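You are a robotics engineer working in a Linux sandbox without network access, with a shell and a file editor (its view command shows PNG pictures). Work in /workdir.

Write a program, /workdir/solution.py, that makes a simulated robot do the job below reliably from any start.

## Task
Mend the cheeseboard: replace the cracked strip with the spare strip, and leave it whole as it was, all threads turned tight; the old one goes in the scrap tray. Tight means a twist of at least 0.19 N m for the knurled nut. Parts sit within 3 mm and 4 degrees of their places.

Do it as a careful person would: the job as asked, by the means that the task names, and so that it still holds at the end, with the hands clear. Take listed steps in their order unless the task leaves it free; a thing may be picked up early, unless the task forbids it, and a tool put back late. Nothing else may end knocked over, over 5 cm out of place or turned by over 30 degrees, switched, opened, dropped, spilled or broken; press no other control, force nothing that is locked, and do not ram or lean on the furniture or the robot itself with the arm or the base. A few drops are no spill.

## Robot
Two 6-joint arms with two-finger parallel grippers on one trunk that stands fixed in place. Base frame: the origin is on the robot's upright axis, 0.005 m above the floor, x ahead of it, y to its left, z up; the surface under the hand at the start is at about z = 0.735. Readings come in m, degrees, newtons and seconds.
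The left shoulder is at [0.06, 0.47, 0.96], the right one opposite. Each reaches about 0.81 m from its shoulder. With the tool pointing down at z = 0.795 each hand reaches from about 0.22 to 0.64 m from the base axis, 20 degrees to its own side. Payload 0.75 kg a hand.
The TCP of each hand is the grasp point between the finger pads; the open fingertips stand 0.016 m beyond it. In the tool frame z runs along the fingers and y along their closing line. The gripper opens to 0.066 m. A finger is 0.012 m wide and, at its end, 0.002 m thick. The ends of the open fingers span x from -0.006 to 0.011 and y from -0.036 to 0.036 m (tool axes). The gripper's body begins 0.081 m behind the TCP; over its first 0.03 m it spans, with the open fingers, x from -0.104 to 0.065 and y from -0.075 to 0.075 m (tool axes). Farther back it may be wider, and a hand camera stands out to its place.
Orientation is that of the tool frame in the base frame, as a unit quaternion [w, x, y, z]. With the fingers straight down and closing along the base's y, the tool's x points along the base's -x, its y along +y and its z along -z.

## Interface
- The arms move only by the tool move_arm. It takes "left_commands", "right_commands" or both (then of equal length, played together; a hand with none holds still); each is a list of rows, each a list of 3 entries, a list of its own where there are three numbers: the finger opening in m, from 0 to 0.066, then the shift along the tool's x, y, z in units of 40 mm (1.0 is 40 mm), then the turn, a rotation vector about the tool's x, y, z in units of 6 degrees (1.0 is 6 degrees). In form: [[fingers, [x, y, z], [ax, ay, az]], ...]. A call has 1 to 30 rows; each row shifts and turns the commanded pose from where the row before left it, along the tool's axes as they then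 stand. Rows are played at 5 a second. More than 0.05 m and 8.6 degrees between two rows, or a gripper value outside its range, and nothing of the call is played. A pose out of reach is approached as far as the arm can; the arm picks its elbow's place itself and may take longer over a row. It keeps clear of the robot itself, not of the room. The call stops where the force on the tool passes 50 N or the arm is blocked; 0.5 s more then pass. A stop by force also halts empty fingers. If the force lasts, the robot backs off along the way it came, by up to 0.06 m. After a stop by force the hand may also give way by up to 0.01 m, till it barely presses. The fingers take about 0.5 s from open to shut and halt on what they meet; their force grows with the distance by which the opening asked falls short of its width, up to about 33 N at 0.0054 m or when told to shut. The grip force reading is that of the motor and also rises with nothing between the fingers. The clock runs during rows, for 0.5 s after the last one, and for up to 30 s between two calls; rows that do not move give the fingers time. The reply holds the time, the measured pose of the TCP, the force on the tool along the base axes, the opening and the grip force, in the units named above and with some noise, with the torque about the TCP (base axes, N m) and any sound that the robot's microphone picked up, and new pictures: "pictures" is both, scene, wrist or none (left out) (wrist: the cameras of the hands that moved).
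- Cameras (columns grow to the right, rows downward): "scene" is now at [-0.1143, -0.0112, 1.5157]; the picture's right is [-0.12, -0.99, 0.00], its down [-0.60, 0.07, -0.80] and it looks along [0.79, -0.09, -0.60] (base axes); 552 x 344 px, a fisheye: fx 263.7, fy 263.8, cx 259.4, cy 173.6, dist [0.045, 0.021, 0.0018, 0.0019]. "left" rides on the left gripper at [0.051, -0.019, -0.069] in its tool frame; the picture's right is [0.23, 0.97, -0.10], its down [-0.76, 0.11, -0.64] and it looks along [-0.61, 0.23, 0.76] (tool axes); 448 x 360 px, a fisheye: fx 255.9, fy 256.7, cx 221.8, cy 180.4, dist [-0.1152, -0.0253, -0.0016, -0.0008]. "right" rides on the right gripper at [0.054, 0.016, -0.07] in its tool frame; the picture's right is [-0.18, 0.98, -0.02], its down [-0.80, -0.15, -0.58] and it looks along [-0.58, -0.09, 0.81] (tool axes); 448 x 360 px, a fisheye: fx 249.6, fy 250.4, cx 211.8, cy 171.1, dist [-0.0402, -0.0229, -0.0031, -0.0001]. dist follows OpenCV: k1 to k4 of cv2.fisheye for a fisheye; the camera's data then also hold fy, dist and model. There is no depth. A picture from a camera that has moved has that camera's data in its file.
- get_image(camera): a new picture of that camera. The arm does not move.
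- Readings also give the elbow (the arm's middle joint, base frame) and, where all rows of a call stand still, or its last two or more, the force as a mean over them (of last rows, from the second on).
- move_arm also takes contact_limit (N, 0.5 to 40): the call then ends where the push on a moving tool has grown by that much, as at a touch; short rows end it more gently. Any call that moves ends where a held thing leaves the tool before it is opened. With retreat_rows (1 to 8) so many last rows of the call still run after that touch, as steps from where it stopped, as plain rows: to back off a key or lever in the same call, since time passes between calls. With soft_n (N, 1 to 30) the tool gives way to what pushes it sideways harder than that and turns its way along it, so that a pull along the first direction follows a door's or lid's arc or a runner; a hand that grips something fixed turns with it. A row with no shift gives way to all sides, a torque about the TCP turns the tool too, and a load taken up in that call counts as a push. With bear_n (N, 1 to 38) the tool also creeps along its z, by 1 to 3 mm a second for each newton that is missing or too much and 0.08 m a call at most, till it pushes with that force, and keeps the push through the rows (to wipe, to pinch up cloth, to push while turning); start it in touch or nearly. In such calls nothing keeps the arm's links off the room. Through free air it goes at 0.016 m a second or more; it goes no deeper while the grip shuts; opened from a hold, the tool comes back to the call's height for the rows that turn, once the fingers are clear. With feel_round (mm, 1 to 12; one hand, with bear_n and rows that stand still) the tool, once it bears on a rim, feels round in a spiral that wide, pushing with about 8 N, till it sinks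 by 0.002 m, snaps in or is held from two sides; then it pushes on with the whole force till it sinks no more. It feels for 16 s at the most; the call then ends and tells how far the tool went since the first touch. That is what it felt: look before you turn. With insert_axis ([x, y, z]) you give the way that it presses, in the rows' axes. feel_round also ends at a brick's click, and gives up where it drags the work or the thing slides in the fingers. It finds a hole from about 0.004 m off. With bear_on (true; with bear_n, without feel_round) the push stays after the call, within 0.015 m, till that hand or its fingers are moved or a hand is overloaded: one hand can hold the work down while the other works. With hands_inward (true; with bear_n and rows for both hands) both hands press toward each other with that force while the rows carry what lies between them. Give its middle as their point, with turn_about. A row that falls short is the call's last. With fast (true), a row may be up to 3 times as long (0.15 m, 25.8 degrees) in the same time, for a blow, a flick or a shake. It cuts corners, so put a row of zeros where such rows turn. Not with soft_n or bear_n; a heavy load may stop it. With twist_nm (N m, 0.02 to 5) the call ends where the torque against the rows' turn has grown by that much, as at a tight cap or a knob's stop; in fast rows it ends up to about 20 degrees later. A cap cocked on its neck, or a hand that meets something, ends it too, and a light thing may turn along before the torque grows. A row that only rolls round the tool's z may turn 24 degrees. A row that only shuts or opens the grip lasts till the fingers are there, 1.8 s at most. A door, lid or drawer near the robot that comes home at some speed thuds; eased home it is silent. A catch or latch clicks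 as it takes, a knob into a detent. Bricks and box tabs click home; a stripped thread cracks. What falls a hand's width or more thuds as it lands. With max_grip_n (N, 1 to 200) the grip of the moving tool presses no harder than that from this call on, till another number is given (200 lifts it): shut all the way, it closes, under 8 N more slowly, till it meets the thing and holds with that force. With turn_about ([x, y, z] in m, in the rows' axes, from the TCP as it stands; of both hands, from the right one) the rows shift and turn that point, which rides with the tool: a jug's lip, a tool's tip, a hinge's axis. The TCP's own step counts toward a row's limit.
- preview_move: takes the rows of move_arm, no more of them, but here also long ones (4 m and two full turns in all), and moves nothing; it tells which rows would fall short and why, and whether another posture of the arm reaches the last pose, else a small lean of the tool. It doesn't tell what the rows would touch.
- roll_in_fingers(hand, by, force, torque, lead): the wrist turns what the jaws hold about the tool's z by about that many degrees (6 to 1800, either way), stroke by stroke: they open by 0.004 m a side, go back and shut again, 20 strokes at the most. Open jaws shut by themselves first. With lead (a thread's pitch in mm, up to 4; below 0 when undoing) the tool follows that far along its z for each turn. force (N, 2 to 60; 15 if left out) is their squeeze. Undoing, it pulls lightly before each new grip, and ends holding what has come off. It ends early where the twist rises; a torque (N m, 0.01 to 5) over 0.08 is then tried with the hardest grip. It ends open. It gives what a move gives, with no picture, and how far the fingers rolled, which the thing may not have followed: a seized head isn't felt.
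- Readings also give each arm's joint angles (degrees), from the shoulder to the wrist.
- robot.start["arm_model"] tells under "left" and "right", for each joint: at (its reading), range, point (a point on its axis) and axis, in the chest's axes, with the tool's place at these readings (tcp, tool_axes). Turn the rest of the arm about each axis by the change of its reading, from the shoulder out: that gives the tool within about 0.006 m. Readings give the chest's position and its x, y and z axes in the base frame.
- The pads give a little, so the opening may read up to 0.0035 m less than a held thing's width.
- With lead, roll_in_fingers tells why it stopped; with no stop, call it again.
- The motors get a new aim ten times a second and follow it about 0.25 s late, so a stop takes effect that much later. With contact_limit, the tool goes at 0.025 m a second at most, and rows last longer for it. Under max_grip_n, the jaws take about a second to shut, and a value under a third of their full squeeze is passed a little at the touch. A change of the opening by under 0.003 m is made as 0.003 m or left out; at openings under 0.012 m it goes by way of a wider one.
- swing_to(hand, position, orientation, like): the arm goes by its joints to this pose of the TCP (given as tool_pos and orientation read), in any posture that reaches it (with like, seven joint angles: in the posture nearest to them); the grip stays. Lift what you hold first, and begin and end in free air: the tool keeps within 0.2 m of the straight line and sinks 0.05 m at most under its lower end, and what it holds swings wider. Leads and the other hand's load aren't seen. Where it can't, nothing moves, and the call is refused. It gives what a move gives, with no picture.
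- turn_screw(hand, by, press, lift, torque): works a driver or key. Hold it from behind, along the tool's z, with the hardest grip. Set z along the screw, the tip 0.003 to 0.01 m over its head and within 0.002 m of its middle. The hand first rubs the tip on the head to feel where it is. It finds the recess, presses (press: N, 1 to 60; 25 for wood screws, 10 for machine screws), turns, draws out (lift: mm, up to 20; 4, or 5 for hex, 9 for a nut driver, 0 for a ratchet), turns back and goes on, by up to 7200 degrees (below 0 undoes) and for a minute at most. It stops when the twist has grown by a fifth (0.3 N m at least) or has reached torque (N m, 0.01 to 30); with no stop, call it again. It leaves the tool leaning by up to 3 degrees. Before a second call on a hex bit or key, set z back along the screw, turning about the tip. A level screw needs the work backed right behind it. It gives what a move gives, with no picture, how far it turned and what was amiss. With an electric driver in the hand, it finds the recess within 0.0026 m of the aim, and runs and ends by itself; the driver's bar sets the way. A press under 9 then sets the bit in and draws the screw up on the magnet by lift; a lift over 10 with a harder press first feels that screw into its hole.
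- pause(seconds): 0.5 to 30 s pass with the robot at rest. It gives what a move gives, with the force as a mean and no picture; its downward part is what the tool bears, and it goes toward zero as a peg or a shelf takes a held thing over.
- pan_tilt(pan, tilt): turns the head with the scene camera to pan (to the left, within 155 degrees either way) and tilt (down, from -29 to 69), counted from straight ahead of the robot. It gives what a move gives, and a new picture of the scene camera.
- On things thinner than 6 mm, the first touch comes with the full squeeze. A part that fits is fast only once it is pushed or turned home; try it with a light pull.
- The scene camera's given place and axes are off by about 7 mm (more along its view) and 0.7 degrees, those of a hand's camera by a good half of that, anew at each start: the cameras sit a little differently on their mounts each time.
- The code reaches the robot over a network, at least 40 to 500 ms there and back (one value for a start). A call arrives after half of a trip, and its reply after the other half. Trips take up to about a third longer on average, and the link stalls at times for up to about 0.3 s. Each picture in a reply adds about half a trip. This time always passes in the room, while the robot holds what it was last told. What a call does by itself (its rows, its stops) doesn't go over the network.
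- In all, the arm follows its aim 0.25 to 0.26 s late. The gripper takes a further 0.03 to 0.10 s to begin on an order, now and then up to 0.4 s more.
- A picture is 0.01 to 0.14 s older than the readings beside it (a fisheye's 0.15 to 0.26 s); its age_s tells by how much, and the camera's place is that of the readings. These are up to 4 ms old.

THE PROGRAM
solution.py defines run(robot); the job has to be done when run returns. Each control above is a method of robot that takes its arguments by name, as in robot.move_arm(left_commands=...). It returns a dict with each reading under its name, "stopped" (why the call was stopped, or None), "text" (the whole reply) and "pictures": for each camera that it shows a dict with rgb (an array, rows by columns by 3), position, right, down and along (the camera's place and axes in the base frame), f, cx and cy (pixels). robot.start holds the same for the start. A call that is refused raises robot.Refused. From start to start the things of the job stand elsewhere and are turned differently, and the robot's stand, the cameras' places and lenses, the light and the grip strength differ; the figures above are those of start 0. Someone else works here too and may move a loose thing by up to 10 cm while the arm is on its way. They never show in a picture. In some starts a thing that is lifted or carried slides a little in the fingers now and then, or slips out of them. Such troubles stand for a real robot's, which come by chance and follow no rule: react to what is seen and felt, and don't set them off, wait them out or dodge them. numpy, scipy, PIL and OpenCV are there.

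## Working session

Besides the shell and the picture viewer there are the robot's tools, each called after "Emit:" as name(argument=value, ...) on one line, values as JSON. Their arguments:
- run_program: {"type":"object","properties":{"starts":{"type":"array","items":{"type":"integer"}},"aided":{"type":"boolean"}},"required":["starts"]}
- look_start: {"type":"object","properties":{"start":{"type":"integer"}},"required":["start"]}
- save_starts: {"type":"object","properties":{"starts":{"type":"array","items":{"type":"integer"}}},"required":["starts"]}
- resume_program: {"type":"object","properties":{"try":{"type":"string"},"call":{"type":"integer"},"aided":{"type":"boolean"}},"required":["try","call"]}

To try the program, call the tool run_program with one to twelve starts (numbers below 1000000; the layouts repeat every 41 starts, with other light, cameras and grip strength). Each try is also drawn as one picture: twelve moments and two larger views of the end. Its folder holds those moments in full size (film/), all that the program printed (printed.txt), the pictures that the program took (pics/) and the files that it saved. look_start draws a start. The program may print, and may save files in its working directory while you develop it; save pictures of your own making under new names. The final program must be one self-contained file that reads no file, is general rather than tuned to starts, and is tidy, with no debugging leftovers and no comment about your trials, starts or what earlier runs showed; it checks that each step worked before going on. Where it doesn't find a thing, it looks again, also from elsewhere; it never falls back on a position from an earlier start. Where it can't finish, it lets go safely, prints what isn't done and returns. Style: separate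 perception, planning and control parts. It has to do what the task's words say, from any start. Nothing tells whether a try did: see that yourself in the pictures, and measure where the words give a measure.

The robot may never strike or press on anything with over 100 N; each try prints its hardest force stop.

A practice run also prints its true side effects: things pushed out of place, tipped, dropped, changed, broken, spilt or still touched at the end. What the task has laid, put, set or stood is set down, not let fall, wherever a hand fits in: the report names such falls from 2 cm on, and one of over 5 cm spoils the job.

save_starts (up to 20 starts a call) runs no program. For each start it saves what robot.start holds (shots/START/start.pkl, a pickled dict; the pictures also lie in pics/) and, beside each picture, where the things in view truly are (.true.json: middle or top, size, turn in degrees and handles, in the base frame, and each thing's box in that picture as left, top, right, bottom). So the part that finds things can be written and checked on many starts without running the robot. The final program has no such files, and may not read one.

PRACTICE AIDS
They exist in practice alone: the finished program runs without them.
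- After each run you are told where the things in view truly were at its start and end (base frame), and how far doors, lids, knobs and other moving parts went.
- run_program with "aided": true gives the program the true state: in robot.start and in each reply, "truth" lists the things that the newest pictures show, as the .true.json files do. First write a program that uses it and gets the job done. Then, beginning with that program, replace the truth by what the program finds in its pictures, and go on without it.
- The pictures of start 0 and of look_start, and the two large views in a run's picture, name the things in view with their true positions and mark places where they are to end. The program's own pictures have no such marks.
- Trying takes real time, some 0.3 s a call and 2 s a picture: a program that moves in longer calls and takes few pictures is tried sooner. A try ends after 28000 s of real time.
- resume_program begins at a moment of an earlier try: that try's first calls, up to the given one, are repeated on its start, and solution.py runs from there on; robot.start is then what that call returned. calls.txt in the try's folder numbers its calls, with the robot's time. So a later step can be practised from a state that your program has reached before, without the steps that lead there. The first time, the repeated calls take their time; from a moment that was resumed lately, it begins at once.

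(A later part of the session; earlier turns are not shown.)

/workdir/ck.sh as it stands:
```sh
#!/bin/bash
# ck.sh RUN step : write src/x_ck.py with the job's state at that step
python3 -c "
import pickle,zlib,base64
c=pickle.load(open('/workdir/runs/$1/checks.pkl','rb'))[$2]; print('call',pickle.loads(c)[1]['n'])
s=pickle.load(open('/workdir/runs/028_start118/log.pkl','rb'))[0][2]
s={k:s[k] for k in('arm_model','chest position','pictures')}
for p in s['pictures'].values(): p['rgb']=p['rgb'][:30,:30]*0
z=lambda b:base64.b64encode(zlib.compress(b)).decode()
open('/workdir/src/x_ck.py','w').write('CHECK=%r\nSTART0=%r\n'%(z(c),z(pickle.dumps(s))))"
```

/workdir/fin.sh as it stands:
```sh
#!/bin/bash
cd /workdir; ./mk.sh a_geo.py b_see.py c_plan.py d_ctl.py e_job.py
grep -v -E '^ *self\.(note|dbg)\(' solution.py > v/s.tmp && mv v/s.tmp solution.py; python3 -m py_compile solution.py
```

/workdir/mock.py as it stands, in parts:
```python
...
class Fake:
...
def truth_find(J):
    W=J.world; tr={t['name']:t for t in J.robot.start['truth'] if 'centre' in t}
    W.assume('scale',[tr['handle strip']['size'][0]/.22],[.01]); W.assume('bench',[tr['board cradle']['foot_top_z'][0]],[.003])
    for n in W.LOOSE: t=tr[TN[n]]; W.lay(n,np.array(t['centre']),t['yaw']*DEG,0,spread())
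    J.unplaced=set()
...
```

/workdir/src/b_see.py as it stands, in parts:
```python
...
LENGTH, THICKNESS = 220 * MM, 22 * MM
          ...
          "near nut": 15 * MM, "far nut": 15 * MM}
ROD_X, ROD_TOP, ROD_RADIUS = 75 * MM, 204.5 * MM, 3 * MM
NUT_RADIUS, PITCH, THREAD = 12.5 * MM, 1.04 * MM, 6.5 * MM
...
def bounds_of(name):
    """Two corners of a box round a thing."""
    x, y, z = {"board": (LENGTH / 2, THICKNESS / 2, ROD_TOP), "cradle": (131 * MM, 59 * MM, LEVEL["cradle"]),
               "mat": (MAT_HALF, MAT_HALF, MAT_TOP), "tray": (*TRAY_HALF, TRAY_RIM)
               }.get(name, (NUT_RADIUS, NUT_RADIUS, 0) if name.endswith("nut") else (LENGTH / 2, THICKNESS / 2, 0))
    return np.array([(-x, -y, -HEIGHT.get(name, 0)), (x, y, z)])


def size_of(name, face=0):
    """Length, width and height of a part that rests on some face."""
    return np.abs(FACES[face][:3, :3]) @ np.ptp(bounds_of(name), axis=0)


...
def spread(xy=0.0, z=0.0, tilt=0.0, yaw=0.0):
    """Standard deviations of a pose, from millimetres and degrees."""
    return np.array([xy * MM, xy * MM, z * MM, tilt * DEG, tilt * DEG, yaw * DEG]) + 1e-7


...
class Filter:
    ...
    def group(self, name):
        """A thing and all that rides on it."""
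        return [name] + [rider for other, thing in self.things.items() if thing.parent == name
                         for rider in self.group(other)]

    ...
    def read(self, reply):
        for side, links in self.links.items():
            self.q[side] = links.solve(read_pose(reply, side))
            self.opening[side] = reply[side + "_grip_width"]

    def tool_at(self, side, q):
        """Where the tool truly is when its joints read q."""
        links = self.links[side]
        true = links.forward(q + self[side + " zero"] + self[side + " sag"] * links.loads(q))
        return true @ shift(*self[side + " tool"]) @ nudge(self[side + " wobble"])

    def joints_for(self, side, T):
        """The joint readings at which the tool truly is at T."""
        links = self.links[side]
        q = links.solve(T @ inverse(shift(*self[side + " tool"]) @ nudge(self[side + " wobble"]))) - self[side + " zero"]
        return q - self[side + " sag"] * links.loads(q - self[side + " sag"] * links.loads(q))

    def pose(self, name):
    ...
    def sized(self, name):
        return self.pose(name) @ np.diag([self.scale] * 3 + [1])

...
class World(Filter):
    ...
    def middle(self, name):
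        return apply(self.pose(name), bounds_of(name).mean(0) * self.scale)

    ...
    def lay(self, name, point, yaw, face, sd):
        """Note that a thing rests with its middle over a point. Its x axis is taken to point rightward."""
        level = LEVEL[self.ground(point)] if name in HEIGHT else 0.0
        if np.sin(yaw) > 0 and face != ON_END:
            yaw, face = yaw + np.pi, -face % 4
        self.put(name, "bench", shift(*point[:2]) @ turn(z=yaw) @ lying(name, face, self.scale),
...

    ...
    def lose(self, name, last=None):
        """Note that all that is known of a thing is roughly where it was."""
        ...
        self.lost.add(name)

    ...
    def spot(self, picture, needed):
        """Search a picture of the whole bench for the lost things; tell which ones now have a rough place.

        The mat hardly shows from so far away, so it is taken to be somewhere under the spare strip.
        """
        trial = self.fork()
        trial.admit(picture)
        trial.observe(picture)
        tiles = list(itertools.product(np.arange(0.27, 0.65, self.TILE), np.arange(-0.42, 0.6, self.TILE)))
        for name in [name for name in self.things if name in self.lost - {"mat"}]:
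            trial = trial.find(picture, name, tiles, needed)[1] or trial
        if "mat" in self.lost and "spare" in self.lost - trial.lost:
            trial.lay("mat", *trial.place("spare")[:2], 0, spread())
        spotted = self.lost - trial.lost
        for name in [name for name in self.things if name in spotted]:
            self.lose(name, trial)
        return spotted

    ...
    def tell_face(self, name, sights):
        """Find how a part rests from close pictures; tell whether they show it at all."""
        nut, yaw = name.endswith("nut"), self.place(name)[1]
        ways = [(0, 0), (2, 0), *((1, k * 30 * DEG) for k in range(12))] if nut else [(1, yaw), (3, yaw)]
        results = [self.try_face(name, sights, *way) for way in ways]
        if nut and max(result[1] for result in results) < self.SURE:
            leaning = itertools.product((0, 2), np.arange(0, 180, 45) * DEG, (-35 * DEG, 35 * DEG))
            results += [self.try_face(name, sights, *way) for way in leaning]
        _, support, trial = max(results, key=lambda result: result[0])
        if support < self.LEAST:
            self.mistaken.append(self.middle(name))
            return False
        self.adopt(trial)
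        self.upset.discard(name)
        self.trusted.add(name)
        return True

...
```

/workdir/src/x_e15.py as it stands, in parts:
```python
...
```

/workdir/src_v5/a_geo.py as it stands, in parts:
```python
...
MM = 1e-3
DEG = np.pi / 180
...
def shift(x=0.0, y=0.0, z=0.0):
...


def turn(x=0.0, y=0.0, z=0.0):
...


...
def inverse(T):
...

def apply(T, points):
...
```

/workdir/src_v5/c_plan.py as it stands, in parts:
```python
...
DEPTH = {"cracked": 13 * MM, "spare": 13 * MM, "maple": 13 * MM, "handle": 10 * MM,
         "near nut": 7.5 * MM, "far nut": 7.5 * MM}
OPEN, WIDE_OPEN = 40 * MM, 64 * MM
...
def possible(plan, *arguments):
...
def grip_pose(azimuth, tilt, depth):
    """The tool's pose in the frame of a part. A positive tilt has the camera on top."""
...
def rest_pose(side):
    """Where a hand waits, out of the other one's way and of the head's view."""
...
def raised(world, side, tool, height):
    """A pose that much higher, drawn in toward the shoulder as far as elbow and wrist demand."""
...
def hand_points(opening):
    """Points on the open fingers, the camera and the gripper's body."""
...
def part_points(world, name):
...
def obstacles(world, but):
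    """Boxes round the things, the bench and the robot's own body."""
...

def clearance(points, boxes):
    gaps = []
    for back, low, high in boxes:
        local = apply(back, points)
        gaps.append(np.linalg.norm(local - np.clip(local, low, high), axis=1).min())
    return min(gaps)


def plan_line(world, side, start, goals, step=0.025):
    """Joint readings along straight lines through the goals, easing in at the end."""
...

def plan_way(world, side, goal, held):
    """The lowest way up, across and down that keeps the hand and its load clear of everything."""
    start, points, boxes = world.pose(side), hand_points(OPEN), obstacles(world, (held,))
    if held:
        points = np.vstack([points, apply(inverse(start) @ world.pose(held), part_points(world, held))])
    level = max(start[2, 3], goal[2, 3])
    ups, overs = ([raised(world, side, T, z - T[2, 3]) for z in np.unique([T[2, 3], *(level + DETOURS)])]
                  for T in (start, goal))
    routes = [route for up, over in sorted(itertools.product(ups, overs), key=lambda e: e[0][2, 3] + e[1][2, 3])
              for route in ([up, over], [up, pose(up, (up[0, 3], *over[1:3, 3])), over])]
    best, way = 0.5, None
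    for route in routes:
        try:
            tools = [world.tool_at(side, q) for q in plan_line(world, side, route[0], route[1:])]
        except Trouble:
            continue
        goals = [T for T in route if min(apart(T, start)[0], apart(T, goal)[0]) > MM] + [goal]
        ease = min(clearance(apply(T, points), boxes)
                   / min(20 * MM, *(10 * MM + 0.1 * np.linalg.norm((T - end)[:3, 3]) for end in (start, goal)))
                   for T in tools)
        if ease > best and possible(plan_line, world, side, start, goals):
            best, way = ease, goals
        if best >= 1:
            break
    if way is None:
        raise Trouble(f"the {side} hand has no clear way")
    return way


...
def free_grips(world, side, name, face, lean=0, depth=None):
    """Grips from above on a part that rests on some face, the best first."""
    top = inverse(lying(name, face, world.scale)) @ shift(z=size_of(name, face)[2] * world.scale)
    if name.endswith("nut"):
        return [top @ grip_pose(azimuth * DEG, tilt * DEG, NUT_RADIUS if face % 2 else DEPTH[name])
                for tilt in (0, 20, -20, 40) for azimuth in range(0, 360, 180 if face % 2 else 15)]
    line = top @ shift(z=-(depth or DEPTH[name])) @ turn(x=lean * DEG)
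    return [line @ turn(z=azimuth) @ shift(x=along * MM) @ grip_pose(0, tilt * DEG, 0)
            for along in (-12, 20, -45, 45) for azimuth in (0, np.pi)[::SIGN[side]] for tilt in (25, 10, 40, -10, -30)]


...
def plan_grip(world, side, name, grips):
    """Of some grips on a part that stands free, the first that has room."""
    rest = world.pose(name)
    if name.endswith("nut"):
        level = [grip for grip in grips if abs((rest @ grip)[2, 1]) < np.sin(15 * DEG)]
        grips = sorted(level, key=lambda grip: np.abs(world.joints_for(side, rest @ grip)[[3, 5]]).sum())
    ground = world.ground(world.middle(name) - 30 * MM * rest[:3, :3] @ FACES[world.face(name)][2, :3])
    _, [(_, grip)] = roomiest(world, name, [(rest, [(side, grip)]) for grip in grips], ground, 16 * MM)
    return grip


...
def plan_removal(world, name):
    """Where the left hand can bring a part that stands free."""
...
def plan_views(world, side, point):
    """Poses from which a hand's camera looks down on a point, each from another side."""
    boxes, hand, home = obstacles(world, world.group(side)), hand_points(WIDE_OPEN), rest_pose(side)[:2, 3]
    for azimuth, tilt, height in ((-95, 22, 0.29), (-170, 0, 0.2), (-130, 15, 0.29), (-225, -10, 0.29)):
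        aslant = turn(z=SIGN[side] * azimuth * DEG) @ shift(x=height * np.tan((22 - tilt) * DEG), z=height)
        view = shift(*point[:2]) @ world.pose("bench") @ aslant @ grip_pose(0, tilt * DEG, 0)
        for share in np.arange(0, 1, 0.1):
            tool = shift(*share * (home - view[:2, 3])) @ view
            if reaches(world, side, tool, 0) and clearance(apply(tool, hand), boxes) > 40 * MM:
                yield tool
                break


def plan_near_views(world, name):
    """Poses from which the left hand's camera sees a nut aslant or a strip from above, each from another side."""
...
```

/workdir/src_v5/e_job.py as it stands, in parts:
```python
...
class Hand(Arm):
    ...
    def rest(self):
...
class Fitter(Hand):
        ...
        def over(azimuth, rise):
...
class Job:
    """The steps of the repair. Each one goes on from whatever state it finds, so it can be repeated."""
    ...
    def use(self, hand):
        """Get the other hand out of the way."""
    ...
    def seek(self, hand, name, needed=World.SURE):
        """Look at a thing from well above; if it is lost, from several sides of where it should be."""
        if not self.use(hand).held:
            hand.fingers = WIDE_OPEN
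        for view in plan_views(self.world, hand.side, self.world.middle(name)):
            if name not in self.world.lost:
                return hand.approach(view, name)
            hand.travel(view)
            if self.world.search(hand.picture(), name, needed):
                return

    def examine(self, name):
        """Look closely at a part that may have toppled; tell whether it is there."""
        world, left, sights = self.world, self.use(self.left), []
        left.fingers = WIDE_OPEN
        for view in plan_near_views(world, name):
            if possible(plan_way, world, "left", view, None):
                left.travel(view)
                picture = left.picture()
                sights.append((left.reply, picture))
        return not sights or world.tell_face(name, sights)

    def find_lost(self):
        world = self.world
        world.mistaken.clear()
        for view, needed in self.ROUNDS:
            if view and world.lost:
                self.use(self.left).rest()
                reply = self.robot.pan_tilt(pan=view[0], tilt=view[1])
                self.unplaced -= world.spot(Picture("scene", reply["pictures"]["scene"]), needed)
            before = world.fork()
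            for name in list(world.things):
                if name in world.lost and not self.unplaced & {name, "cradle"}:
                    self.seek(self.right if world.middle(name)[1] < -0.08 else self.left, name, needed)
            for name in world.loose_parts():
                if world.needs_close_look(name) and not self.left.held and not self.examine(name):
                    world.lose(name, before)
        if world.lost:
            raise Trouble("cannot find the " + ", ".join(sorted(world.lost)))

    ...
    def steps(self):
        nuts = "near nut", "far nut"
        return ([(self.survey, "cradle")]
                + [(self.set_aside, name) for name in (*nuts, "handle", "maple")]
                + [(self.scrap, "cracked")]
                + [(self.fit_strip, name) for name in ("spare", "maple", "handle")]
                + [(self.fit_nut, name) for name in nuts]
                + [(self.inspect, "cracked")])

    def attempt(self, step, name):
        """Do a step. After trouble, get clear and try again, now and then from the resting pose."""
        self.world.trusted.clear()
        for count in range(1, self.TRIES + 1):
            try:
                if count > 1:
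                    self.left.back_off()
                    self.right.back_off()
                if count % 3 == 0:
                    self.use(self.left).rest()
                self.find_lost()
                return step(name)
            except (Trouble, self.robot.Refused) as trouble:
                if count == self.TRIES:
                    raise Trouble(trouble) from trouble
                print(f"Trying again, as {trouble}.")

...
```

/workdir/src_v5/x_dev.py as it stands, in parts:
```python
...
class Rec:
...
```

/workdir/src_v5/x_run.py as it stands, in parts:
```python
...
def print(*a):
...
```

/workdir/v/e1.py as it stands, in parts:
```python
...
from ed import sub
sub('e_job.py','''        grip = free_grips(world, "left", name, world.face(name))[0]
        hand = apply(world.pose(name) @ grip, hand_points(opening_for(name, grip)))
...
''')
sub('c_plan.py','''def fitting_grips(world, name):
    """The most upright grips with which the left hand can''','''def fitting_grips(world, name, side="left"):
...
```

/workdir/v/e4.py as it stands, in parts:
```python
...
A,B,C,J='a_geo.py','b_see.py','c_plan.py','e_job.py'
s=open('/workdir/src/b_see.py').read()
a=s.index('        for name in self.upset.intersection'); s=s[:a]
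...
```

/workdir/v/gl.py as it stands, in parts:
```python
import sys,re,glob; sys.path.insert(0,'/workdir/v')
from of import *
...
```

```bash
cd /workdir; python - <<'E'
import sys; sys.path.insert(0,'/workdir/v'); from ed import sub
sub('b_see.py','''        if support < self.LEAST:
            self.mistaken.append(self.middle(name))
            return False
''','''        if support < self.LEAST:
            return False
''')
sub('b_see.py','''        The mat hardly shows from so far away, so it is taken to be somewhere under the spare strip.''','''        Nuts and the mat hardly show from so far away. The mat is taken to be somewhere under the spare strip.''')
sub('b_see.py','''if name in self.lost - {"mat"}]:''','''if name in self.lost - {"mat", *NUTS}]:''')
sub('b_see.py','''ROD_X, ROD_TOP, ROD_RADIUS =''','''NUTS = "near nut", "far nut"
ROD_X, ROD_TOP, ROD_RADIUS =''')
sub('e_job.py','''        nuts = "near nut", "far nut"
''','')
sub('e_job.py','(*nuts, "handle"','(*NUTS, "handle"')
sub('e_job.py','for name in nuts]','for name in NUTS]')
sub('e_job.py','''        return not sights or world.tell_face(name, sights)''','''        return world.tell_face(name, sights) if sights else possible(plan_free_grip, world, "left", name)''')
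sub('e_job.py','''        world.mistaken.clear()
        for view''','''        for view''')
sub('e_job.py','''                    world.lose(name, before)''','''                    world.mistaken.append(world.middle(name))
                    world.lose(name, before)''')
sub('e_job.py','''        for count in range(1, self.TRIES + 1):
            try:
''','''        for count in range(1, self.TRIES + 1):
            if count % 2:
                self.world.mistaken.clear()
            try:
''')
import re
for f in ('b_see.py','c_plan.py','e_job.py'):
    p='/workdir/src/'+f; s=open(p).read()
    s=re.sub(r'not (\w[\w.]*)\.endswith\("nut"\)',r'\1 not in NUTS',s)
    s=re.sub(r'\* (\w[\w.]*)\.endswith\("nut"\)',r'* (\1 in NUTS)',s)
    s=re.sub(r'(\w[\w.]*)\.endswith\("nut"\)',r'\1 in NUTS',s)
    s=s.replace('self.held and self.held in NUTS','self.held in NUTS')
    open(p,'w').write(s)
# righting grip
sub('c_plan.py','''    if name in NUTS:
        point = np.array([0, 0, -5 * MM])
    else:
        point = bounds_of(name).mean(0) + up * (size_of(name) / 2 - 9 * MM)
    return pose(np.c_[-back, np.cross(back, up), up], point * scale) @ grip_pose(0, 42 * DEG, 0) @ shift(z=3 * MM)''','''    if name in NUTS:
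        point, beyond = np.array([0, 0, -6.5 * MM]), 1.5 * MM
    else:
        point, beyond = bounds_of(name).mean(0) + up * (size_of(name) / 2 - 9 * MM), 3 * MM
    return pose(np.c_[-back, np.cross(back, up), up], point * scale) @ grip_pose(0, 42 * DEG, 0) @ shift(z=beyond)''')
E
grep -n "NUTS" src/[b-e]_*.py | cut -c1-170; grep -n -E "^(===|PRINT|   STOP)|F \[" runs/041_start126/out.txt | tail -12 | cut -c1-200; sed -n 80,136p src/a_geo.py
```

```text
src/b_see.py:11:NUTS = "near nut", "far nut"
src/b_see.py:134:    if name in NUTS:
src/b_see.py:158:               }.get(name, (NUT_RADIUS, NUT_RADIUS, 0) if name in NUTS else (LENGTH / 2, THICKNESS / 2, 0))
src/b_see.py:645:            self.put(name, "board", np.eye(4), spread(0.2, 0.5 if name in NUTS else 0.2, 0, 0.1), SEAT[name])
src/b_see.py:695:        sd = spread(0.1, 0.5) if name in NUTS else spread(0.6, 0.3, 0.05, 0.4)
src/b_see.py:716:            self.put_on_rods(name, self.off_seat(name)[2] * (name in NUTS))
src/b_see.py:824:        for point in self.mistaken + [trial.middle(other) for other in trial.known if other in NUTS]:
src/b_see.py:833:        if name in NUTS:
src/b_see.py:853:        for name in [name for name in self.things if name in self.lost - {"mat", *NUTS}]:
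src/b_see.py:887:        return name in self.upset - self.lost and (name in NUTS or name == "handle" and self.face(name) % 2)
src/b_see.py:896:        sd = spread(5, 3, 12, 1) if lean else spread(4, 1, 1, 15 if name in NUTS else 2)
src/b_see.py:911:        nut, yaw = name in NUTS, self.place(name)[1]
src/c_plan.py:38:    return name not in NUTS and np.abs(grip[:3, 1]).max() < np.cos(7 * DEG)
src/c_plan.py:69:    if name in NUTS:
src/c_plan.py:227:    elif name not in NUTS:
src/c_plan.py:231:    elif name in NUTS:
src/c_plan.py:238:        return roomiest(world, name, [(rest, grips) for rest in rests], "mat", (16 if name in NUTS else 28) * MM)[0]
src/c_plan.py:263:    if name in NUTS:
src/c_plan.py:273:    if name in NUTS:
src/c_plan.py:281:    if name in NUTS:
src/c_plan.py:291:    if name in NUTS:
src/c_plan.py:327:    boxes, hand, tilts = obstacles(world, ()), hand_points(WIDE_OPEN), (-28, -15) if name in NUTS else (20, 10)
src/e_job.py:79:        if name not in NUTS:
src/e_job.py:175:        bores = [(x, 0, -HEIGHT[self.held]) for x in ((0,) if self.held in NUTS else (-ROD_X, ROD_X))]
src/e_job.py:362:        if self.held in NUTS and self.world.is_on_rods(self.held, -2 * MM):
src/e_job.py:440:        if self.world.is_fitted(name) and name in NUTS:
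src/e_job.py:537:                + [(self.set_aside, name) for name in (*NUTS, "handle", "maple")]
src/e_job.py:540:                + [(self.fit_nut, name) for name in NUTS]
23:99 pull 0 rise 6.93 seen 14.78 hand 6.82 | F [0.0, 0.0, -4.7] [-0.16, -0.19, -0.01] w 25.60
27:=== step 2 set_aside far nut call 111 t 259.90
36:174 pull 2 rise 6.92 seen 6.75 hand 3.71 | F [-8.7, 13.5, -12.2] [-0.15, -0.04, 0.04] w 25.70
38:184 pull 0 rise 6.92 seen 13.62 hand 6.11 | F [-8.1, 11.2, -4.4] [-0.15, -0.18, 0.02] w 25.70
42:=== step 3 droptest near nut call 196 t 453.00
49:=== step 4 recover near nut call 212 t 485.10
56:PRINT got near nut 2
60:=== step 5 droptest far nut call 239 t 537.50
68:=== step 6 recover far nut call 256 t 570.70
97:PRINT Trying again, as the left hand was stopped in its way down.
130:PRINT Trying again, as the left hand was stopped in its way down.
198:PRINT step 6 <run_path>.Trouble: the left hand was stopped in its way down

def apart(A, B):
    """Distance and angle between two poses."""
    D = inverse(A) @ B
    return np.linalg.norm(D[:3, 3]), np.linalg.norm(rotvec(D))


def read_pose(reply, side):
    w, x, y, z = reply[side + "_orientation"]
    return pose(Rotation.from_quat([x, y, z, w]).as_matrix(), reply[side + "_tool_pos"])


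class Linkage:
    """An arm as swing, shoulder, elbow, forearm roll, wrist bend and tool roll."""

    LOW = np.array([-174.5, -90, 3.5, -174.5, 7, -174.5]) * DEG
    HIGH = np.array([174.5, 81, 165, 174.5, 125.5, 174.5]) * DEG
    EASE = np.array([7, 6, 13.5, 7, 7, 5.5]) * DEG

    def __init__(self, start, side):
        model = start["arm_model"][side]
        joints = np.array([model["point"][i] for i in (1, 3, 5)] + [model["tcp"]])
        self.shoulder = joints[0] + start["chest position"]
        self.upper, self.fore, self.hand = np.linalg.norm(np.diff(joints, axis=0), axis=1)

    def frames(self, q):
        elbow = shift(*self.shoulder) @ turn(z=q[0]) @ turn(y=q[1]) @ shift(z=self.upper)
        wrist = elbow @ turn(y=q[2]) @ shift(z=self.fore) @ turn(z=q[3])
        return elbow, wrist, wrist @ turn(y=q[4]) @ shift(z=self.hand) @ turn(z=q[5])

    def forward(self, q):
        return self.frames(q)[2]

    def solve(self, T):
        """Joint angles with the elbow up and the wrist bent forward."""
        w = T[:3, 3] - self.hand * T[:3, 2] - self.shoulder
        a, b = self.upper, self.fore
        elbow = np.arccos(np.clip((w @ w - a * a - b * b) / (2 * a * b), -1, 1))
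        lift = np.arctan2(np.hypot(w[0], w[1]), w[2]) - np.arctan2(b * np.sin(elbow), a + b * np.cos(elbow))
        swing = np.arctan2(w[1], w[0])
        R = (turn(z=swing) @ turn(y=lift + elbow))[:3, :3].T @ T[:3, :3]
        return np.array([swing, lift, elbow, np.arctan2(R[1, 2], R[0, 2]),
                         np.arccos(np.clip(R[2, 2], -1, 1)), np.arctan2(R[2, 1], -R[2, 0])])

    def leeway(self, q):
        """How far each joint is from the nearer end of its range."""
        return np.minimum(q - self.LOW, self.HIGH - q)

    def loads(self, q):
        """Rough torque of the arm's own weight on each joint, in N m."""
        elbow, wrist, tool = self.frames(q)
        s, e, w = self.shoulder, elbow[:3, 3], wrist[:3, 3]
        hand = 9 * 0.08 * tool[:3, 2]
        fore = hand + 14 * (w - e)
        upper = fore + 25 * (e - s)
        axes = elbow[:3, 1], elbow[:3, 1], wrist[:3, 2], wrist[:3, 1]
        return np.array([0, *(a[1] * m[0] - a[0] * m[1] for a, m in zip(axes, (upper, fore, hand, hand))), 0])
```

```bash
cd /workdir; python - <<'E'
import sys; sys.path.insert(0,'/workdir/v'); from ed import sub
sub('c_plan.py','''def clearance(points, boxes):''','''def backdrop(world):
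    """A slanting box round the space behind the board in which the leaflet stands."""
    return inverse(world.pose("cradle") @ shift(y=0.11) @ turn(x=54 * DEG)), (-0.32, 0, -0.3), (0.32, 0.33, 0)


def clearance(points, boxes):''')
sub('c_plan.py','''def plan_way(world, side, goal, held):''','''def routes_between(world, side, up, over, held):
    """Ways across from one pose to another. A nut is best carried in front of the board, not along its top."""
    board = world.pose("board")
    ends = apply(inverse(board), [up[:3, 3], over[:3, 3]])[:, 0]
    corners = np.clip(ends, -LENGTH / 2, LENGTH / 2)
    if held in NUTS and np.ptp(corners) > LENGTH / 2:
        first, last = world.joints_for(side, up), world.joints_for(side, over)
        yield [up, *(pose(world.tool_at(side, first + share * (last - first)),
                          (*apply(board, (x, -80 * MM, 0))[:2], up[2, 3] + share * (over - up)[2, 3]))
                     for x, share in zip(corners, (corners - ends[0]) / (ends[1] - ends[0]))), over]
    yield [up, over]
    yield [up, pose(up, (up[0, 3], *over[1:3, 3])), over]


def plan_way(world, side, goal, held):''')
sub('c_plan.py','''for route in ([up, over], [up, pose(up, (up[0, 3], *over[1:3, 3])), over])]''','''for route in routes_between(world, side, up, over, held)]''')
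sub('c_plan.py','''    boxes, hand, home = obstacles(world, world.group(side)), hand_points(WIDE_OPEN), rest_pose(side)[:2, 3]
''','''    boxes = obstacles(world, world.group(side)) + [backdrop(world)]
    hand, home = hand_points(WIDE_OPEN), rest_pose(side)[:2, 3]
''')
sub('c_plan.py','''    boxes, hand, tilts = obstacles(world, ()), hand_points(WIDE_OPEN), (-28, -15) if name in NUTS else (20, 10)
    point = world.middle(name)
''','''    boxes, hand = obstacles(world, ()) + [backdrop(world)], hand_points(WIDE_OPEN)
    point, tilts = world.middle(name), (-28, -15) if name in NUTS else (20, 10)
''')
sub('c_plan.py','''        grips = sorted(level, key=lambda grip: np.abs(world.joints_for(side, rest @ grip)[[3, 5]]).sum())
''','''        grips = sorted(level, key=lambda grip: np.abs(world.joints_for(side, rest @ grip)[[3, 5]]).sum())
        grips = [grip for grip in grips if clearance(apply(rest @ grip, hand_points(OPEN)), [backdrop(world)])] or grips
''')
E
cat mock.py | head -80; cat mockall.sh
```

```text
"""kinematic dry run: reach and planning on all layouts"""
import sys; sys.path.insert(0,'src')
import x_run
from x_run import *
from truth import things
class Fake:
    class Refused(Exception): pass
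    def __init__(s,k):
        s.start=pickle.load(open(f'shots/{k}/start.pkl','rb')); T=things(k)
        names={t['name']:t for t in T if 'centre' in t}
        if 'repair parts board' not in names:
            sp=names['spare strip']; y=sp['yaw']*DEG; sc=sp['size'][0]/.22
            T.append(dict(name='repair parts board',centre=[sp['centre'][0]+.09*sc*np.sin(y),sp['centre'][1]-.09*sc*np.cos(y),0],yaw=sp['yaw']))
        if 'board cradle' not in names:
            r=names['rod strip']; T.append(dict(name='board cradle',centre=r['centre'],yaw=r['yaw'],foot_top_z=[r['foot_top_z'][0]-.014]))
        s.start['truth']=T; s.T={a:read_pose(s.start,a) for a in('left','right')}; s.r=dict(s.start); s.r['text']=''
    def swing_to(s,**k): return s.r
    def move_arm(s,**k):
        for a in s.T:
            for f,d,w in k.get(a+'_commands',[]):
                s.T[a]=s.T[a]@pose(rot(np.array(w)*6*DEG),np.array(d)*.04); s.r['clock']+=.2
                s.r[a+'_grip_width']=max(f,WID[0])
            x,y,z,w=Rotation.from_matrix(s.T[a][:3,:3]).as_quat(); s.r[a+'_orientation']=[w,x,y,z]; s.r[a+'_tool_pos']=s.T[a][:3,:3+1][:,3].copy()
        s.r['clock']+=.8
        return s.r
def truth_find(J):
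    W=J.world; tr={t['name']:t for t in J.robot.start['truth'] if 'centre' in t}
    W.assume('scale',[tr['handle strip']['size'][0]/.22],[.01]); W.assume('bench',[tr['board cradle']['foot_top_z'][0]],[.003])
    for n in W.LOOSE: t=tr[TN[n]]; W.lay(n,np.array(t['centre']),t['yaw']*DEG,0,spread())
    J.unplaced=set()
import os; TOPPLE=os.environ.get('TOPPLE'); WID=[.0225]; _so=Hand.shut_on
def so(s,n):
    WID[0]=size_of(n)[np.abs(inverse(s.world.pose(n))@s.pose)[:3,1].argmax()]*s.world.scale-.001; _so(s,n)
Hand.shut_on=so
Arm.lead=lambda s,q,w:np.zeros(6)
Hand.look=lambda s,*a,**k:None
def off(s,name):
    p=s.pose; s.move(shift(z=.014)@p); t=sys._getframe(1).f_code.co_name=='unscrew'
    if not t: s.move(p)
    return t
Fitter.comes_off=off
def sd(s,st):
    s.grip_nut(st,st.last); s.sweep(st,st.first,twist_nm=1); s.draw_tight(st); s.world.put_on_rods(st.name); s.grip(OPEN); s.lift(.025); return 1.
Fitter.screw_down=sd
Hand.lower=lambda s,gap:s.move(shift(z=-gap)@s.pose)
import c_plan,e_job
e_job.print=lambda *a:None
_r=c_plan.roomiest
def rr(world,name,options,ground,enough):
    rest,grips=_r(world,name,options,ground,enough)
    c=clearance(apply(rest,np.vstack([part_points(world,name)]+[apply(g,hand_points(OPEN)) for _,g in grips])),obstacles(world,(name,ground,'bench')))
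    e=f'{name[:2]}({rest[0,3]:.2f},{rest[1,3]:.2f}){c*1000:.0f}'
    if (len(options)>100 or c<.01) and e not in INFO: INFO.append(e)
    return rest,grips
c_plan.roomiest=rr
if __name__=='__main__':
  for k in map(int,sys.argv[1:]):
    INFO=[]; R=Rec(Fake(k)); J=Job(R); t=time.time(); truth_find(J); f=truth_find; a=''
    try:
        J.use(J.left).rest()
        for n in J.world.LOOSE: J.seek(J.right if n=='tray' else J.left,n); INFO.append(str(len(list(plan_views(J.world,'right' if n=='tray' else 'left',J.world.middle(n))))))
        g=fitting_grips(J.world,'spare')[0]; INFO.append('t%.0f %s'%(np.arccos(-g[2,2])/DEG,(apply(inverse(g),np.array([-ROD_X,0,ROD_TOP-.124])*J.world.scale)[::2]/MM).round()))
        for i,(f,*a) in enumerate(J.steps()):
            if TOPPLE and 'fit' in f.__name__ and a[0] in TOPPLE.split(','):
                rs=np.random.default_rng(k+i); W=J.world; n=a[0]; nut='nut' in n
                W.lay(n,W.middle(n),rs.uniform(0,6.3) if nut else W.place(n)[1]+rs.normal()*.1,int(rs.choice([1,2,3] if nut else [1,3])),spread()); INFO.append(f'<{W.face(n)}>')
            f(*a)
        J.withdraw(); res='ok'
    except Trouble as e: res=f'FAIL {f.__name__} {a} {e} '+' '.join(f'{x.name}:{x.lineno}' for x in traceback.extract_tb(e.__traceback__)[2:])
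    print(k,res,round(R._r.r['clock']),R.n,f'{time.time()-t:.0f}s',*INFO); sys.stdout.flush()
export OMP_NUM_THREADS=1; python3 mock.py $(seq 0 19) > v/m1.txt 2>&1 & python3 mock.py $(seq 20 39) > v/m2.txt 2>&1; wait; cat v/m1.txt v/m2.txt > v/m.txt; grep -c ' ok ' v/m.txt; grep -v ' ok ' v/m.txt
```

```bash
cd /workdir; python - <<'E'
s=open('mock.py').read()
s=s.replace("if __name__=='__main__':","""_pw=e_job.plan_way
def pw(W,side,goal,held):
    w=_pw(W,side,goal,held)
    if held=='far nut': INFO.append('BY' if any(abs(apply(inverse(W.pose('board')),T[:3,3])[1]+.08)<1e-4 for T in w) else 'DIRECT')
    return w
e_job.plan_way=pw; INFO=[]
if __name__=='__main__':""")
open('mock.py','w').write(s)
E
time bash mockall.sh; grep -o -E "BY|DIRECT" v/m.txt | sort | uniq -c; grep DIRECT v/m.txt | cut -d' ' -f1 | xargs; cut -d' ' -f6-9 v/m.txt | sort | uniq -c
```

```text
40
     65 BY
     15 DIRECT
3 6 8 12 14 16 21 27 31 35 38 39
     40 4 4 4 4
real	4m48.529s
user	9m29.225s
sys	0m0.271s
```

```bash
cd /workdir; cat > v/by.py <<'E'
import sys; sys.path.insert(0,'/workdir')
import mock; from mock import *
def pw(W,side,goal,held):
    w=mock._pw(W,side,goal,held)
    if held=='far nut' and not any(abs(apply(inverse(W.pose('board')),T[:3,3])[1]+.08)<1e-4 for T in w):
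        start=W.pose(side); level=max(start[2,3],goal[2,3]); B=inverse(W.pose('board'))
        builtins.print('way',[(apply(B,T[:3,3])/MM).round() for T in [start]+w])
        pts=np.vstack([hand_points(OPEN),apply(inverse(start)@W.pose(held),part_points(W,held))]); boxes=obstacles(W,(held,))
        for d in (0,.008):
            up,over=(raised(W,side,T,level+d-T[2,3]) for T in (start,goal))
            r=next(routes_between(W,side,up,over,held))
            try:
                tools=[W.tool_at(side,q) for q in plan_line(W,side,r[0],r[1:])]
                builtins.print('  clear',np.round([clearance(apply(T,pts),boxes)/MM for T in tools]))
            except Trouble: builtins.print('  joints',[(W.joints_for(side,T)/DEG).round() for T in r])
    return w
e_job.plan_way=pw
for k in map(int,sys.argv[1:]):
    R=Rec(Fake(k)); J=Job(R); truth_find(J); J.use(J.left).rest(); builtins.print(k)
    for f,a in J.steps(): f(a)
E
export OMP_NUM_THREADS=1; (python v/by.py 3 6 8 > v/a.txt &  python v/by.py 12 14 16 > v/b.txt; wait); cat v/a.txt v/b.txt | sed 's/array//g; s/  */ /g; s/\.,/,/g' | cut -c1-220
```

```text
3
way [([ 75, -3, 260.]), ([ 16, -55, 410.]), ([-418, -56, 93.])]
 joints [([ -52, 50, 32, 0, 98, -169.]), ([ -59, 37, 54, 0, 89, -176.]), ([-41, 10, 92, 0, 79, 180.]), ([ 15, 4, 99, 0, 78, -162.])]
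 joints [([ -52, 50, 30, 0, 100, -169.]), ([ -59, 37, 53, 0, 91, -176.]), ([-41, 9, 91, 0, 80, 180.]), ([ 15, 3, 97, 0, 79, -162.])]
6
way [([-411, -41, 46.]), ([ 64, -74, 240.]), ([ 69, -2, 240.])]
 joints [([ 12, -0, 107, -0, 73, -7.]), ([ -43, 14, 92, 0, 75, -124.]), ([ -57, 43, 49, 0, 89, -175.]), ([ -50, 56, 25, 0, 99, -168.])]
 joints [([ 12, -1, 106, -0, 74, -7.]), ([ -43, 13, 91, 0, 76, -124.]), ([ -57, 43, 47, 0, 90, -175.]), ([ -50, 57, 23, 0, 101, -168.])]
8
way [([ 68, -2, 239.]), ([ 30, -30, 389.]), ([-407, -38, 91.]), ([-406, -55, 91.])]
 joints [([ -54, 47, 42, 0, 91, -167.]), ([ -62, 37, 59, -0, 84, -175.]), ([-47, 10, 98, -0, 72, 175.]), ([ 11, -3, 112, 0, 71, -168.])]
 joints [([ -54, 48, 40, 0, 92, -167.]), ([ -62, 37, 58, -0, 85, -175.]), ([-47, 10, 97, -0, 74, 175.]), ([ 11, -4, 111, 0, 73, -168.])]
12
way [([ 66, -3, 234.]), ([ 37, -30, 384.]), ([-404, -50, 90.])]
 joints [([ -49, 48, 43, -0, 89, -167.]), ([ -56, 36, 62, -0, 82, -174.]), ([ -39, 12, 96, -0, 71, -179.]), ([ 13, 8, 102, -0, 71, -165.])]
 joints [([ -49, 48, 41, -0, 91, -167.]), ([ -56, 36, 61, -0, 83, -174.]), ([ -39, 12, 95, -0, 73, -179.]), ([ 13, 7, 101, -0, 72, -165.])]
14
way [([ 72, -2, 250.]), ([ 27, -35, 400.]), ([-412, -20, 92.]), ([-413, -52, 92.])]
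 joints [([ -52, 46, 41, 0, 94, -168.]), ([ -59, 35, 58, 0, 87, -175.]), ([-44, 7, 97, 0, 76, 175.]), ([ 17, -4, 109, 0, 76, -165.])]
 joints [([ -52, 46, 39, 0, 95, -168.]), ([ -59, 35, 56, 0, 88, -175.]), ([-44, 7, 95, 0, 78, 175.]), ([ 17, -5, 107, 0, 78, -165.])]
way [([-414, -41, 47.]), ([ 70, -58, 292.]), ([ 72, -2, 292.]), ([ 72, -2, 247.])]
 joints [([ 17, -3, 108, 0, 75, -0.]), ([ -44, 7, 97, -0, 76, -123.]), ([ -59, 36, 58, -0, 86, -175.]), ([ -52, 46, 41, -0, 93, -168.])]
 joints [([ 17, -3, 107, 0, 77, -0.]), ([ -44, 7, 96, -0, 77, -123.]), ([ -59, 35, 57, -0, 88, -175.]), ([ -52, 46, 39, -0, 95, -168.])]
16
way [([ 72, -2, 250.]), ([ 21, -40, 400.]), ([-413, -40, 92.]), ([-413, -55, 92.])]
 joints [([ -53, 48, 36, -0, 95, -167.]), ([ -60, 37, 55, -0, 88, -174.]), ([-45, 9, 95, -0, 76, 176.]), ([ 14, -3, 108, -0, 76, -166.])]
 joints [([ -53, 49, 34, -0, 97, -167.]), ([ -60, 37, 54, -0, 89, -174.]), ([-45, 9, 94, -0, 78, 176.]), ([ 14, -3, 106, -0, 77, -166.])]
```

```bash
cd /workdir; python - <<'E'
import sys; sys.path.insert(0,'/workdir/v'); from ed import sub
sub('c_plan.py','''        first, last = world.joints_for(side, up), world.joints_for(side, over)
        yield [up, *(pose(world.tool_at(side, first + share * (last - first)),
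                          (*apply(board, (x, -80 * MM, 0))[:2], up[2, 3] + share * (over - up)[2, 3]))
                     for x, share in zip(corners, (corners - ends[0]) / (ends[1] - ends[0]))), over]
''','''        first, last, route = world.joints_for(side, up), world.joints_for(side, over), [up]
        for x, share in zip(corners, (corners - ends[0]) / (ends[1] - ends[0])):
            q = first + share * (last - first)
            point = *apply(board, (x, -80 * MM, 0))[:2], up[2, 3] + share * (over - up)[2, 3]
            q[:5] = world.joints_for(side, pose(world.tool_at(side, q), point))[:5]
            route.append(world.tool_at(side, q))
        yield route + [over]
''')
E
sed -i 's/+.08)<1e-4/+.08)<4e-3/' mock.py v/by.py; sed -i "s/INFO.append('BY' if any(abs(apply(inverse(W.pose('board')),T\[:3,3\])\[1\]+.08)<4e-3 for T in w)/INFO.append('BY' if sum(abs(apply(inverse(W.pose('board')),T[:3,3])[1]+.08)<4e-3 for T in w)>1/" mock.py; grep -c "sum(abs(apply" mock.py
time bash mockall.sh; grep -o -E "BY|DIRECT" v/m.txt | sort | uniq -c; grep DIRECT v/m.txt | cut -d' ' -f1 | xargs
```

```text
1
40
     77 BY
      3 DIRECT
13 35
real	4m48.430s
user	9m27.909s
sys	0m0.291s
```

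```bash
cd /workdir; python - <<'E'
import sys; sys.path.insert(0,'/workdir/v'); from ed import sub
sub('c_plan.py','''        return [top @ grip_pose(azimuth * DEG, tilt * DEG, NUT_RADIUS if face % 2 else DEPTH[name])
                for tilt in (0, 20, -20, 40) for azimuth in range(0, 360, 180 if face % 2 else 15)]
''','''        depth, step, alongs = (NUT_RADIUS, 90, (3, -3)) if face % 2 else (DEPTH[name], 15, (0,))
        return [top @ turn(z=azimuth * DEG) @ shift(x=along * MM) @ grip_pose(0, tilt * DEG, depth)
                for tilt in (0, 20, -20, 40) for azimuth in range(0, 360, step) for along in alongs]
''')
E
cat > v/cv.py <<'E'
import sys; sys.path.insert(0,'/workdir')
import mock; from mock import *
c_plan.roomiest=mock._r
for k in map(int,sys.argv[1:]):
    R=Rec(Fake(k)); J=Job(R); truth_find(J); J.use(J.left).rest(); W=J.world; n='near nut'; rs=np.random.default_rng(k)
    builtins.print(k,W.pose('board')[:2,3].round(2))
    for y in (90,72,43,0,-43,-72,-100,-140):
        row=[]
        for x in (-180,-145,-90,-30,30,90,145):
            c=''
            for face in (0,1,2):
                W.lay(n,apply(W.sized('board'),(x*MM,y*MM,0)),rs.uniform(0,6.3),face,spread())
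                try: plan_removal(W,n); c+='+'
                except Trouble: c+='p' if possible(plan_free_grip,W,'left',n) else '.'
            row.append(c+str(len(list(plan_near_views(W,n)))))
        builtins.print('%5d'%y,*row)
E
export OMP_NUM_THREADS=1; time (python v/cv.py 0 3 > v/a.txt &  python v/cv.py 9 16 > v/b.txt; wait); paste v/a.txt v/b.txt
```

```text
0 [0.5  0.08]	9 [0.37 0.09]
   90 +++2 +++2 ...1 ...0 ...0 ...0 ...0	   90 +++3 +++3 ...3 ...1 +..1 ...0 ...0
   72 +++3 +++2 ...1 ...0 ...0 ...0 ...0	   72 +.+0 +++3 ...3 ...1 ...1 ...1 ...0
   43 +++3 +++2 ...2 ...0 ...0 ...0 ...0	   43 +++2 +.+2 ...2 ...2 ...1 ...1 ...0
    0 +++3 +.+3 +++3 +++2 +++2 +.+0 ...1	    0 +++3 +++3 +++4 +++4 +++3 +++0 ...1
  -43 +++3 +.+3 +++2 +++2 +++2 +++2 ...2	  -43 +++3 +++3 ...2 ...2 ...2 ...2 ...2
  -72 +++3 +++3 +++2 +++2 +.+2 +.+2 ...2	  -72 +++3 +.+3 ...2 ...2 ...2 ...2 +++2
 -100 +++4 +++3 +++3 +++2 +++2 +++2 +.+1	 -100 +++4 +++4 +++3 +++2 +++2 +++2 +++2
 -140 +++4 +++4 +++4 +++3 +++3 +++2 +++1	 -140 +++3 .+.3 +++3 +++3 +++4 +++4 +++3
3 [0.39 0.13]	16 [0.38 0.12]
   90 +++3 +++3 ...3 ...1 ...1 ...0 ...0	   90 +++3 +++3 +.+3 ...1 ..+1 ...1 ...0
   72 +..0 +.+3 ...2 ...1 ...1 ...1 ...0	   72 +++0 +.+3 ...3 ...2 ...1 ...1 ...0
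   43 +++0 +++2 ...2 ...1 ...1 ...0 ...0	   43 +++0 .++2 ...2 ...1 ...1 ...0 ...0
    0 +++3 +.+3 +++4 +++4 +++3 +.+0 ...1	    0 +++3 +.+3 +++4 +++4 +++4 +++0 ...1
  -43 +++3 +++3 ...2 .+.2 ...2 ...2 ...2	  -43 +++3 +.+3 ...2 ...2 ...2 ...2 ...2
  -72 +++3 +++3 ...2 ...2 ...2 ...2 +..2	  -72 +++3 +.+3 ...2 ...2 ...2 ...2 +++2
 -100 +++3 +++3 +++2 +++2 +++2 +++3 +++2	 -100 +++3 +++3 +++2 +.+2 +++2 +++3 +++2
 -140 +++3 +++3 +++4 +++4 +++4 +++4 +++4	 -140 +++3 .+.3 +++4 +++4 +++4 +++4 +++4
real	2m10.339s
user	4m9.920s
sys	0m0.096s
```

```bash
cd /workdir; python - <<'E'
import sys; sys.path.insert(0,'/workdir/v'); from ed import sub
sub('c_plan.py','''for tilt in (0, 20, -20, 40) for azimuth in range(0, 360, step)''','''for tilt in (0, 20, -20, 32, -32, 44, -44) for azimuth in range(0, 360, step)''')
E
export OMP_NUM_THREADS=1; time (python v/cv.py 0 3 > v/a.txt &  python v/cv.py 9 16 > v/b.txt; wait); paste v/a.txt v/b.txt
```

```text
0 [0.5  0.08]	9 [0.37 0.09]
   90 +++2 +++2 ...1 ...0 ...0 ...0 ...0	   90 +++3 +++3 ...3 ...1 +..1 ...0 ...0
   72 +++3 +++2 ...1 ...0 ...0 ...0 ...0	   72 +.+0 +++3 ...3 ...1 ...1 ...1 ...0
   43 +++3 +++2 ...2 ...0 ...0 ...0 ...0	   43 +++2 +.+2 ...2 ...2 ...1 ...1 ...0
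    0 +++3 +.+3 +++3 +++2 +++2 +.+0 ...1	    0 +++3 +++3 +++4 +++4 +++3 +++0 ...1
  -43 +++3 +.+3 +++2 +++2 +++2 +++2 ...2	  -43 +++3 +++3 +++2 +++2 +++2 +++2 ...2
  -72 +++3 +++3 +++2 +++2 +++2 +++2 ...2	  -72 +++3 +.+3 ...2 .+.2 ..+2 ++.2 +++2
 -100 +++4 +++3 +++3 +++2 +++2 +++2 +.+1	 -100 +++4 +++4 +++3 +++2 +++2 +++2 +++2
 -140 +++4 +++4 +++4 +++3 +++3 +++2 +++1	 -140 +++3 .+.3 +++3 +++3 +++4 +++4 +++3
3 [0.39 0.13]	16 [0.38 0.12]
   90 +++3 +++3 ...3 ...1 ...1 ...0 ...0	   90 +++3 +++3 +.+3 ...1 ..+1 ...1 ...0
   72 +..0 +++3 ...2 ...1 ...1 ...1 ...0	   72 +++0 +.+3 ...3 ...2 ...1 ...1 ...0
   43 +++0 +++2 ...2 ...1 ...1 ...0 ...0	   43 +++0 .++2 ...2 ...1 ...1 ...0 ...0
    0 +++3 +++3 +++4 +++4 +++3 +.+0 ...1	    0 +++3 +.+3 +++4 +++4 +++4 +++0 ...1
  -43 +++3 +++3 +.+2 +++2 +++2 +++2 ...2	  -43 +++3 +.+3 +++2 +++2 +++2 +++2 ...2
  -72 +++3 +++3 +++2 +++2 +++2 +.+2 +..2	  -72 +++3 +.+3 +.+2 +.+2 +..2 +.+2 +++2
 -100 +++3 +++3 +++2 +++2 +++2 +++3 +++2	 -100 +++3 +++3 +++2 +.+2 +++2 +++3 +++2
 -140 +++3 +++3 +++4 +++4 +++4 +++4 +++4	 -140 +++3 .+.3 +++4 +++4 +++4 +++4 +++4
real	2m42.548s
user	5m13.616s
sys	0m0.096s
```

```bash
cd /workdir; python - <<'E'
import sys; sys.path.insert(0,'/workdir/v'); from ed import sub
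sub('c_plan.py','''        grips = [grip for grip in grips if clearance(apply(rest @ grip, hand_points(OPEN)), [backdrop(world)])] or grips
''','''        grips.sort(key=lambda grip: clearance(apply(rest @ grip, hand_points(OPEN)), [backdrop(world)]) == 0)
''')
sub('c_plan.py','shift(y=0.11)','shift(y=0.13)')
E
export OMP_NUM_THREADS=1; sed -i 's/for y in (90,72,43,0,-43,-72,-100,-140)/for y in (120,90,72,43)/' v/cv.py; time (python v/cv.py 0 3 > v/a.txt &  python v/cv.py 9 16 > v/b.txt; wait); paste v/a.txt v/b.txt
```

```text
0 [0.5  0.08]	9 [0.37 0.09]
  120 +++2 +++1 +.+1 ...1 ...0 ...0 ...0	  120 +++4 +++3 +++3 +++2 +++2 .+.1 ...1
   90 +++2 +++2 ...1 ...0 ...0 ...0 ...0	   90 +++3 +++3 +++3 +++1 +++1 .+.0 ...0
   72 +++3 +++2 ...1 ...0 ...0 ...0 ...0	   72 +++0 +++3 +++3 +++1 ...1 ...1 ...0
   43 +++3 +++2 ...2 ...0 ...0 ...0 ...0	   43 +++2 +++2 +.+2 +++2 ...1 ...1 ...0
3 [0.39 0.13]	16 [0.38 0.12]
  120 +++4 +++3 +++3 +++2 +.+2 ...1 ...1	  120 +++4 +++3 +++3 +++3 +++2 +.+1 ...1
   90 +++3 +++3 +++3 +++1 +++1 ...1 ...0	   90 +++3 +++3 +++3 +++1 +++1 +.+1 ...0
   72 +.+0 +++3 +.+2 +.+1 ...1 ...1 ...0	   72 +++0 +++3 +++3 +++2 .+.1 ...1 ...0
   43 +.+0 +++2 +++2 +++1 ...1 ...0 ...0	   43 +.+0 ...2 +.+2 +.+1 ...1 ...0 ...0
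real	2m14.065s
user	3m54.930s
sys	0m0.137s
```

```bash
cd /workdir; ./ck.sh 041_start126 6; ./b.sh x_ck.py x_e15.py; ls runs | tail -3
```

```text
call 256
041_start130
041_start131
041_start133
```

Emit:
resume_program(try="041_start126", call=256, aided=true)

```text
start 126: the program ran to its end; ended at 830 s after 138 calls; force stops 0; side effects: striped nut1 was dropped, not set down; picture: runs/042_start126/film.png
truly, at the start (base frame, m): rod strip middle [0.394, 0.131, 0.858], turned -93.0 degrees; padauk board strip middle [0.394, 0.131, 0.796], turned -93.0 degrees; maple board strip middle [0.394, 0.131, 0.817], turned -93.0 degrees; spare strip middle [0.473, 0.423, 0.773], turned -93.0 degrees; maple board strip middle [0.394, 0.131, 0.888], turned -93.0 degrees; handle strip middle [0.394, 0.131, 0.925], turned -93.0 degrees; knurled nut middle [0.397, 0.211, 0.957], turned -93.0 degrees; knurled nut middle [0.39, 0.051, 0.957], turned -93.0 degrees; cracked strip middle [0.394, 0.131, 0.853], turned -93.0 degrees; scrap tray top [0.344, -0.181, 0.746], turned -99.0 degrees; board cradle middle [0.394, 0.131, 0.76], turned -93.0 degrees; scrap tray middle [0.344, -0.181, 0.763], turned -99.0 degrees; repair parts board middle [0.377, 0.427, 0.75], turned -93.0 degrees; leaflet middle [0.652, 0.167, 0.874], turned -96.0 degrees
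truly, at the end (base frame, m): rod strip middle [0.393, 0.131, 0.858], turned -93.0 degrees; padauk board strip middle [0.394, 0.131, 0.796], turned -93.0 degrees; maple board strip middle [0.394, 0.131, 0.817], turned -93.0 degrees; spare strip middle [0.473, 0.423, 0.773], turned -93.0 degrees; maple board strip middle [0.394, 0.131, 0.888], turned -93.0 degrees; handle strip middle [0.394, 0.131, 0.925], turned -93.0 degrees; knurled nut middle [0.319, 0.266, 0.75], turned 87.0 degrees; knurled nut middle [0.349, 0.549, 0.759], turned 94.0 degrees; cracked strip middle [0.394, 0.131, 0.853], turned -93.0 degrees; scrap tray top [0.344, -0.181, 0.746], turned -99.0 degrees; scrap tray middle [0.344, -0.181, 0.763], turned -99.0 degrees; repair parts board middle [0.377, 0.427, 0.75], turned -93.0 degrees; board cradle middle [0.394, 0.131, 0.76], turned -93.0 degrees
got far nut 1
Trying again, as the near nut is hemmed in or out of reach.
Trying again, as the near nut is hemmed in or out of reach.
step 8 <run_path>.Trouble: the near nut is hemmed in or out of reach
```

```bash
cd /workdir; grep -v "^   face" runs/042_start126/out.txt | cut -c1-170 | tail -32; python v/dr.py 042 v
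```

```text
PRINT Trying again, as the near nut is hemmed in or out of reach.
attempt:2157 fetch:2090 make_room:2107
Traceback (most recent call last):
  File "solution.py", line 2157, in attempt
    return step(name)
  File "solution.py", line 2090, in fetch
    self.make_room(name)
    ~~~~~~~~~~~~~~^^^^^^
  File "solution.py", line 2107, in make_room
    raise Trouble(f"the {name} is hemmed in or out of reach")
<run_path>.Trouble: the near nut is hemmed in or out of reach

The above exception was the direct cause of the following exception:

Traceback (most recent call last):
  File "solution.py", line 2279, in run
    J.attempt(f,*a)
    ~~~~~~~~~^^^^^^
  File "solution.py", line 2301, in <lambda>
    Job.attempt=lambda s,f,n:f(s,n) if f in (droptest,recover) else _att(s,f,n)
                             ~^^^^^
  File "solution.py", line 2297, in recover
    J.left.back_off(); J.attempt(J.fetch,name); t=true_of(J.world,J.left.reply,name); print('got',name,t and t['tilt']); J.park()
                       ~~~~~~~~~^^^^^^^^^^^^^^
  File "solution.py", line 2301, in <lambda>
    Job.attempt=lambda s,f,n:f(s,n) if f in (droptest,recover) else _att(s,f,n)
                                                                    ~~~~^^^^^^^
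  File "solution.py", line 2160, in attempt
    raise Trouble(trouble) from trouble
<run_path>.Trouble: the near nut is hemmed in or out of reach

PRINT step 8 <run_path>.Trouble: the near nut is hemmed in or out of reach
126 near nut pics [376, 380, 383, 387] true [((-74, 135), 0)] FAIL
      find left near nut True moved [ -76. 52. -206.] yaw 0 face 0 support 0.67 scale 
       0.75 0 0 0.81 0.85 0.59 0
       0.42 2 0 0.45 0.46 0.36 180
```

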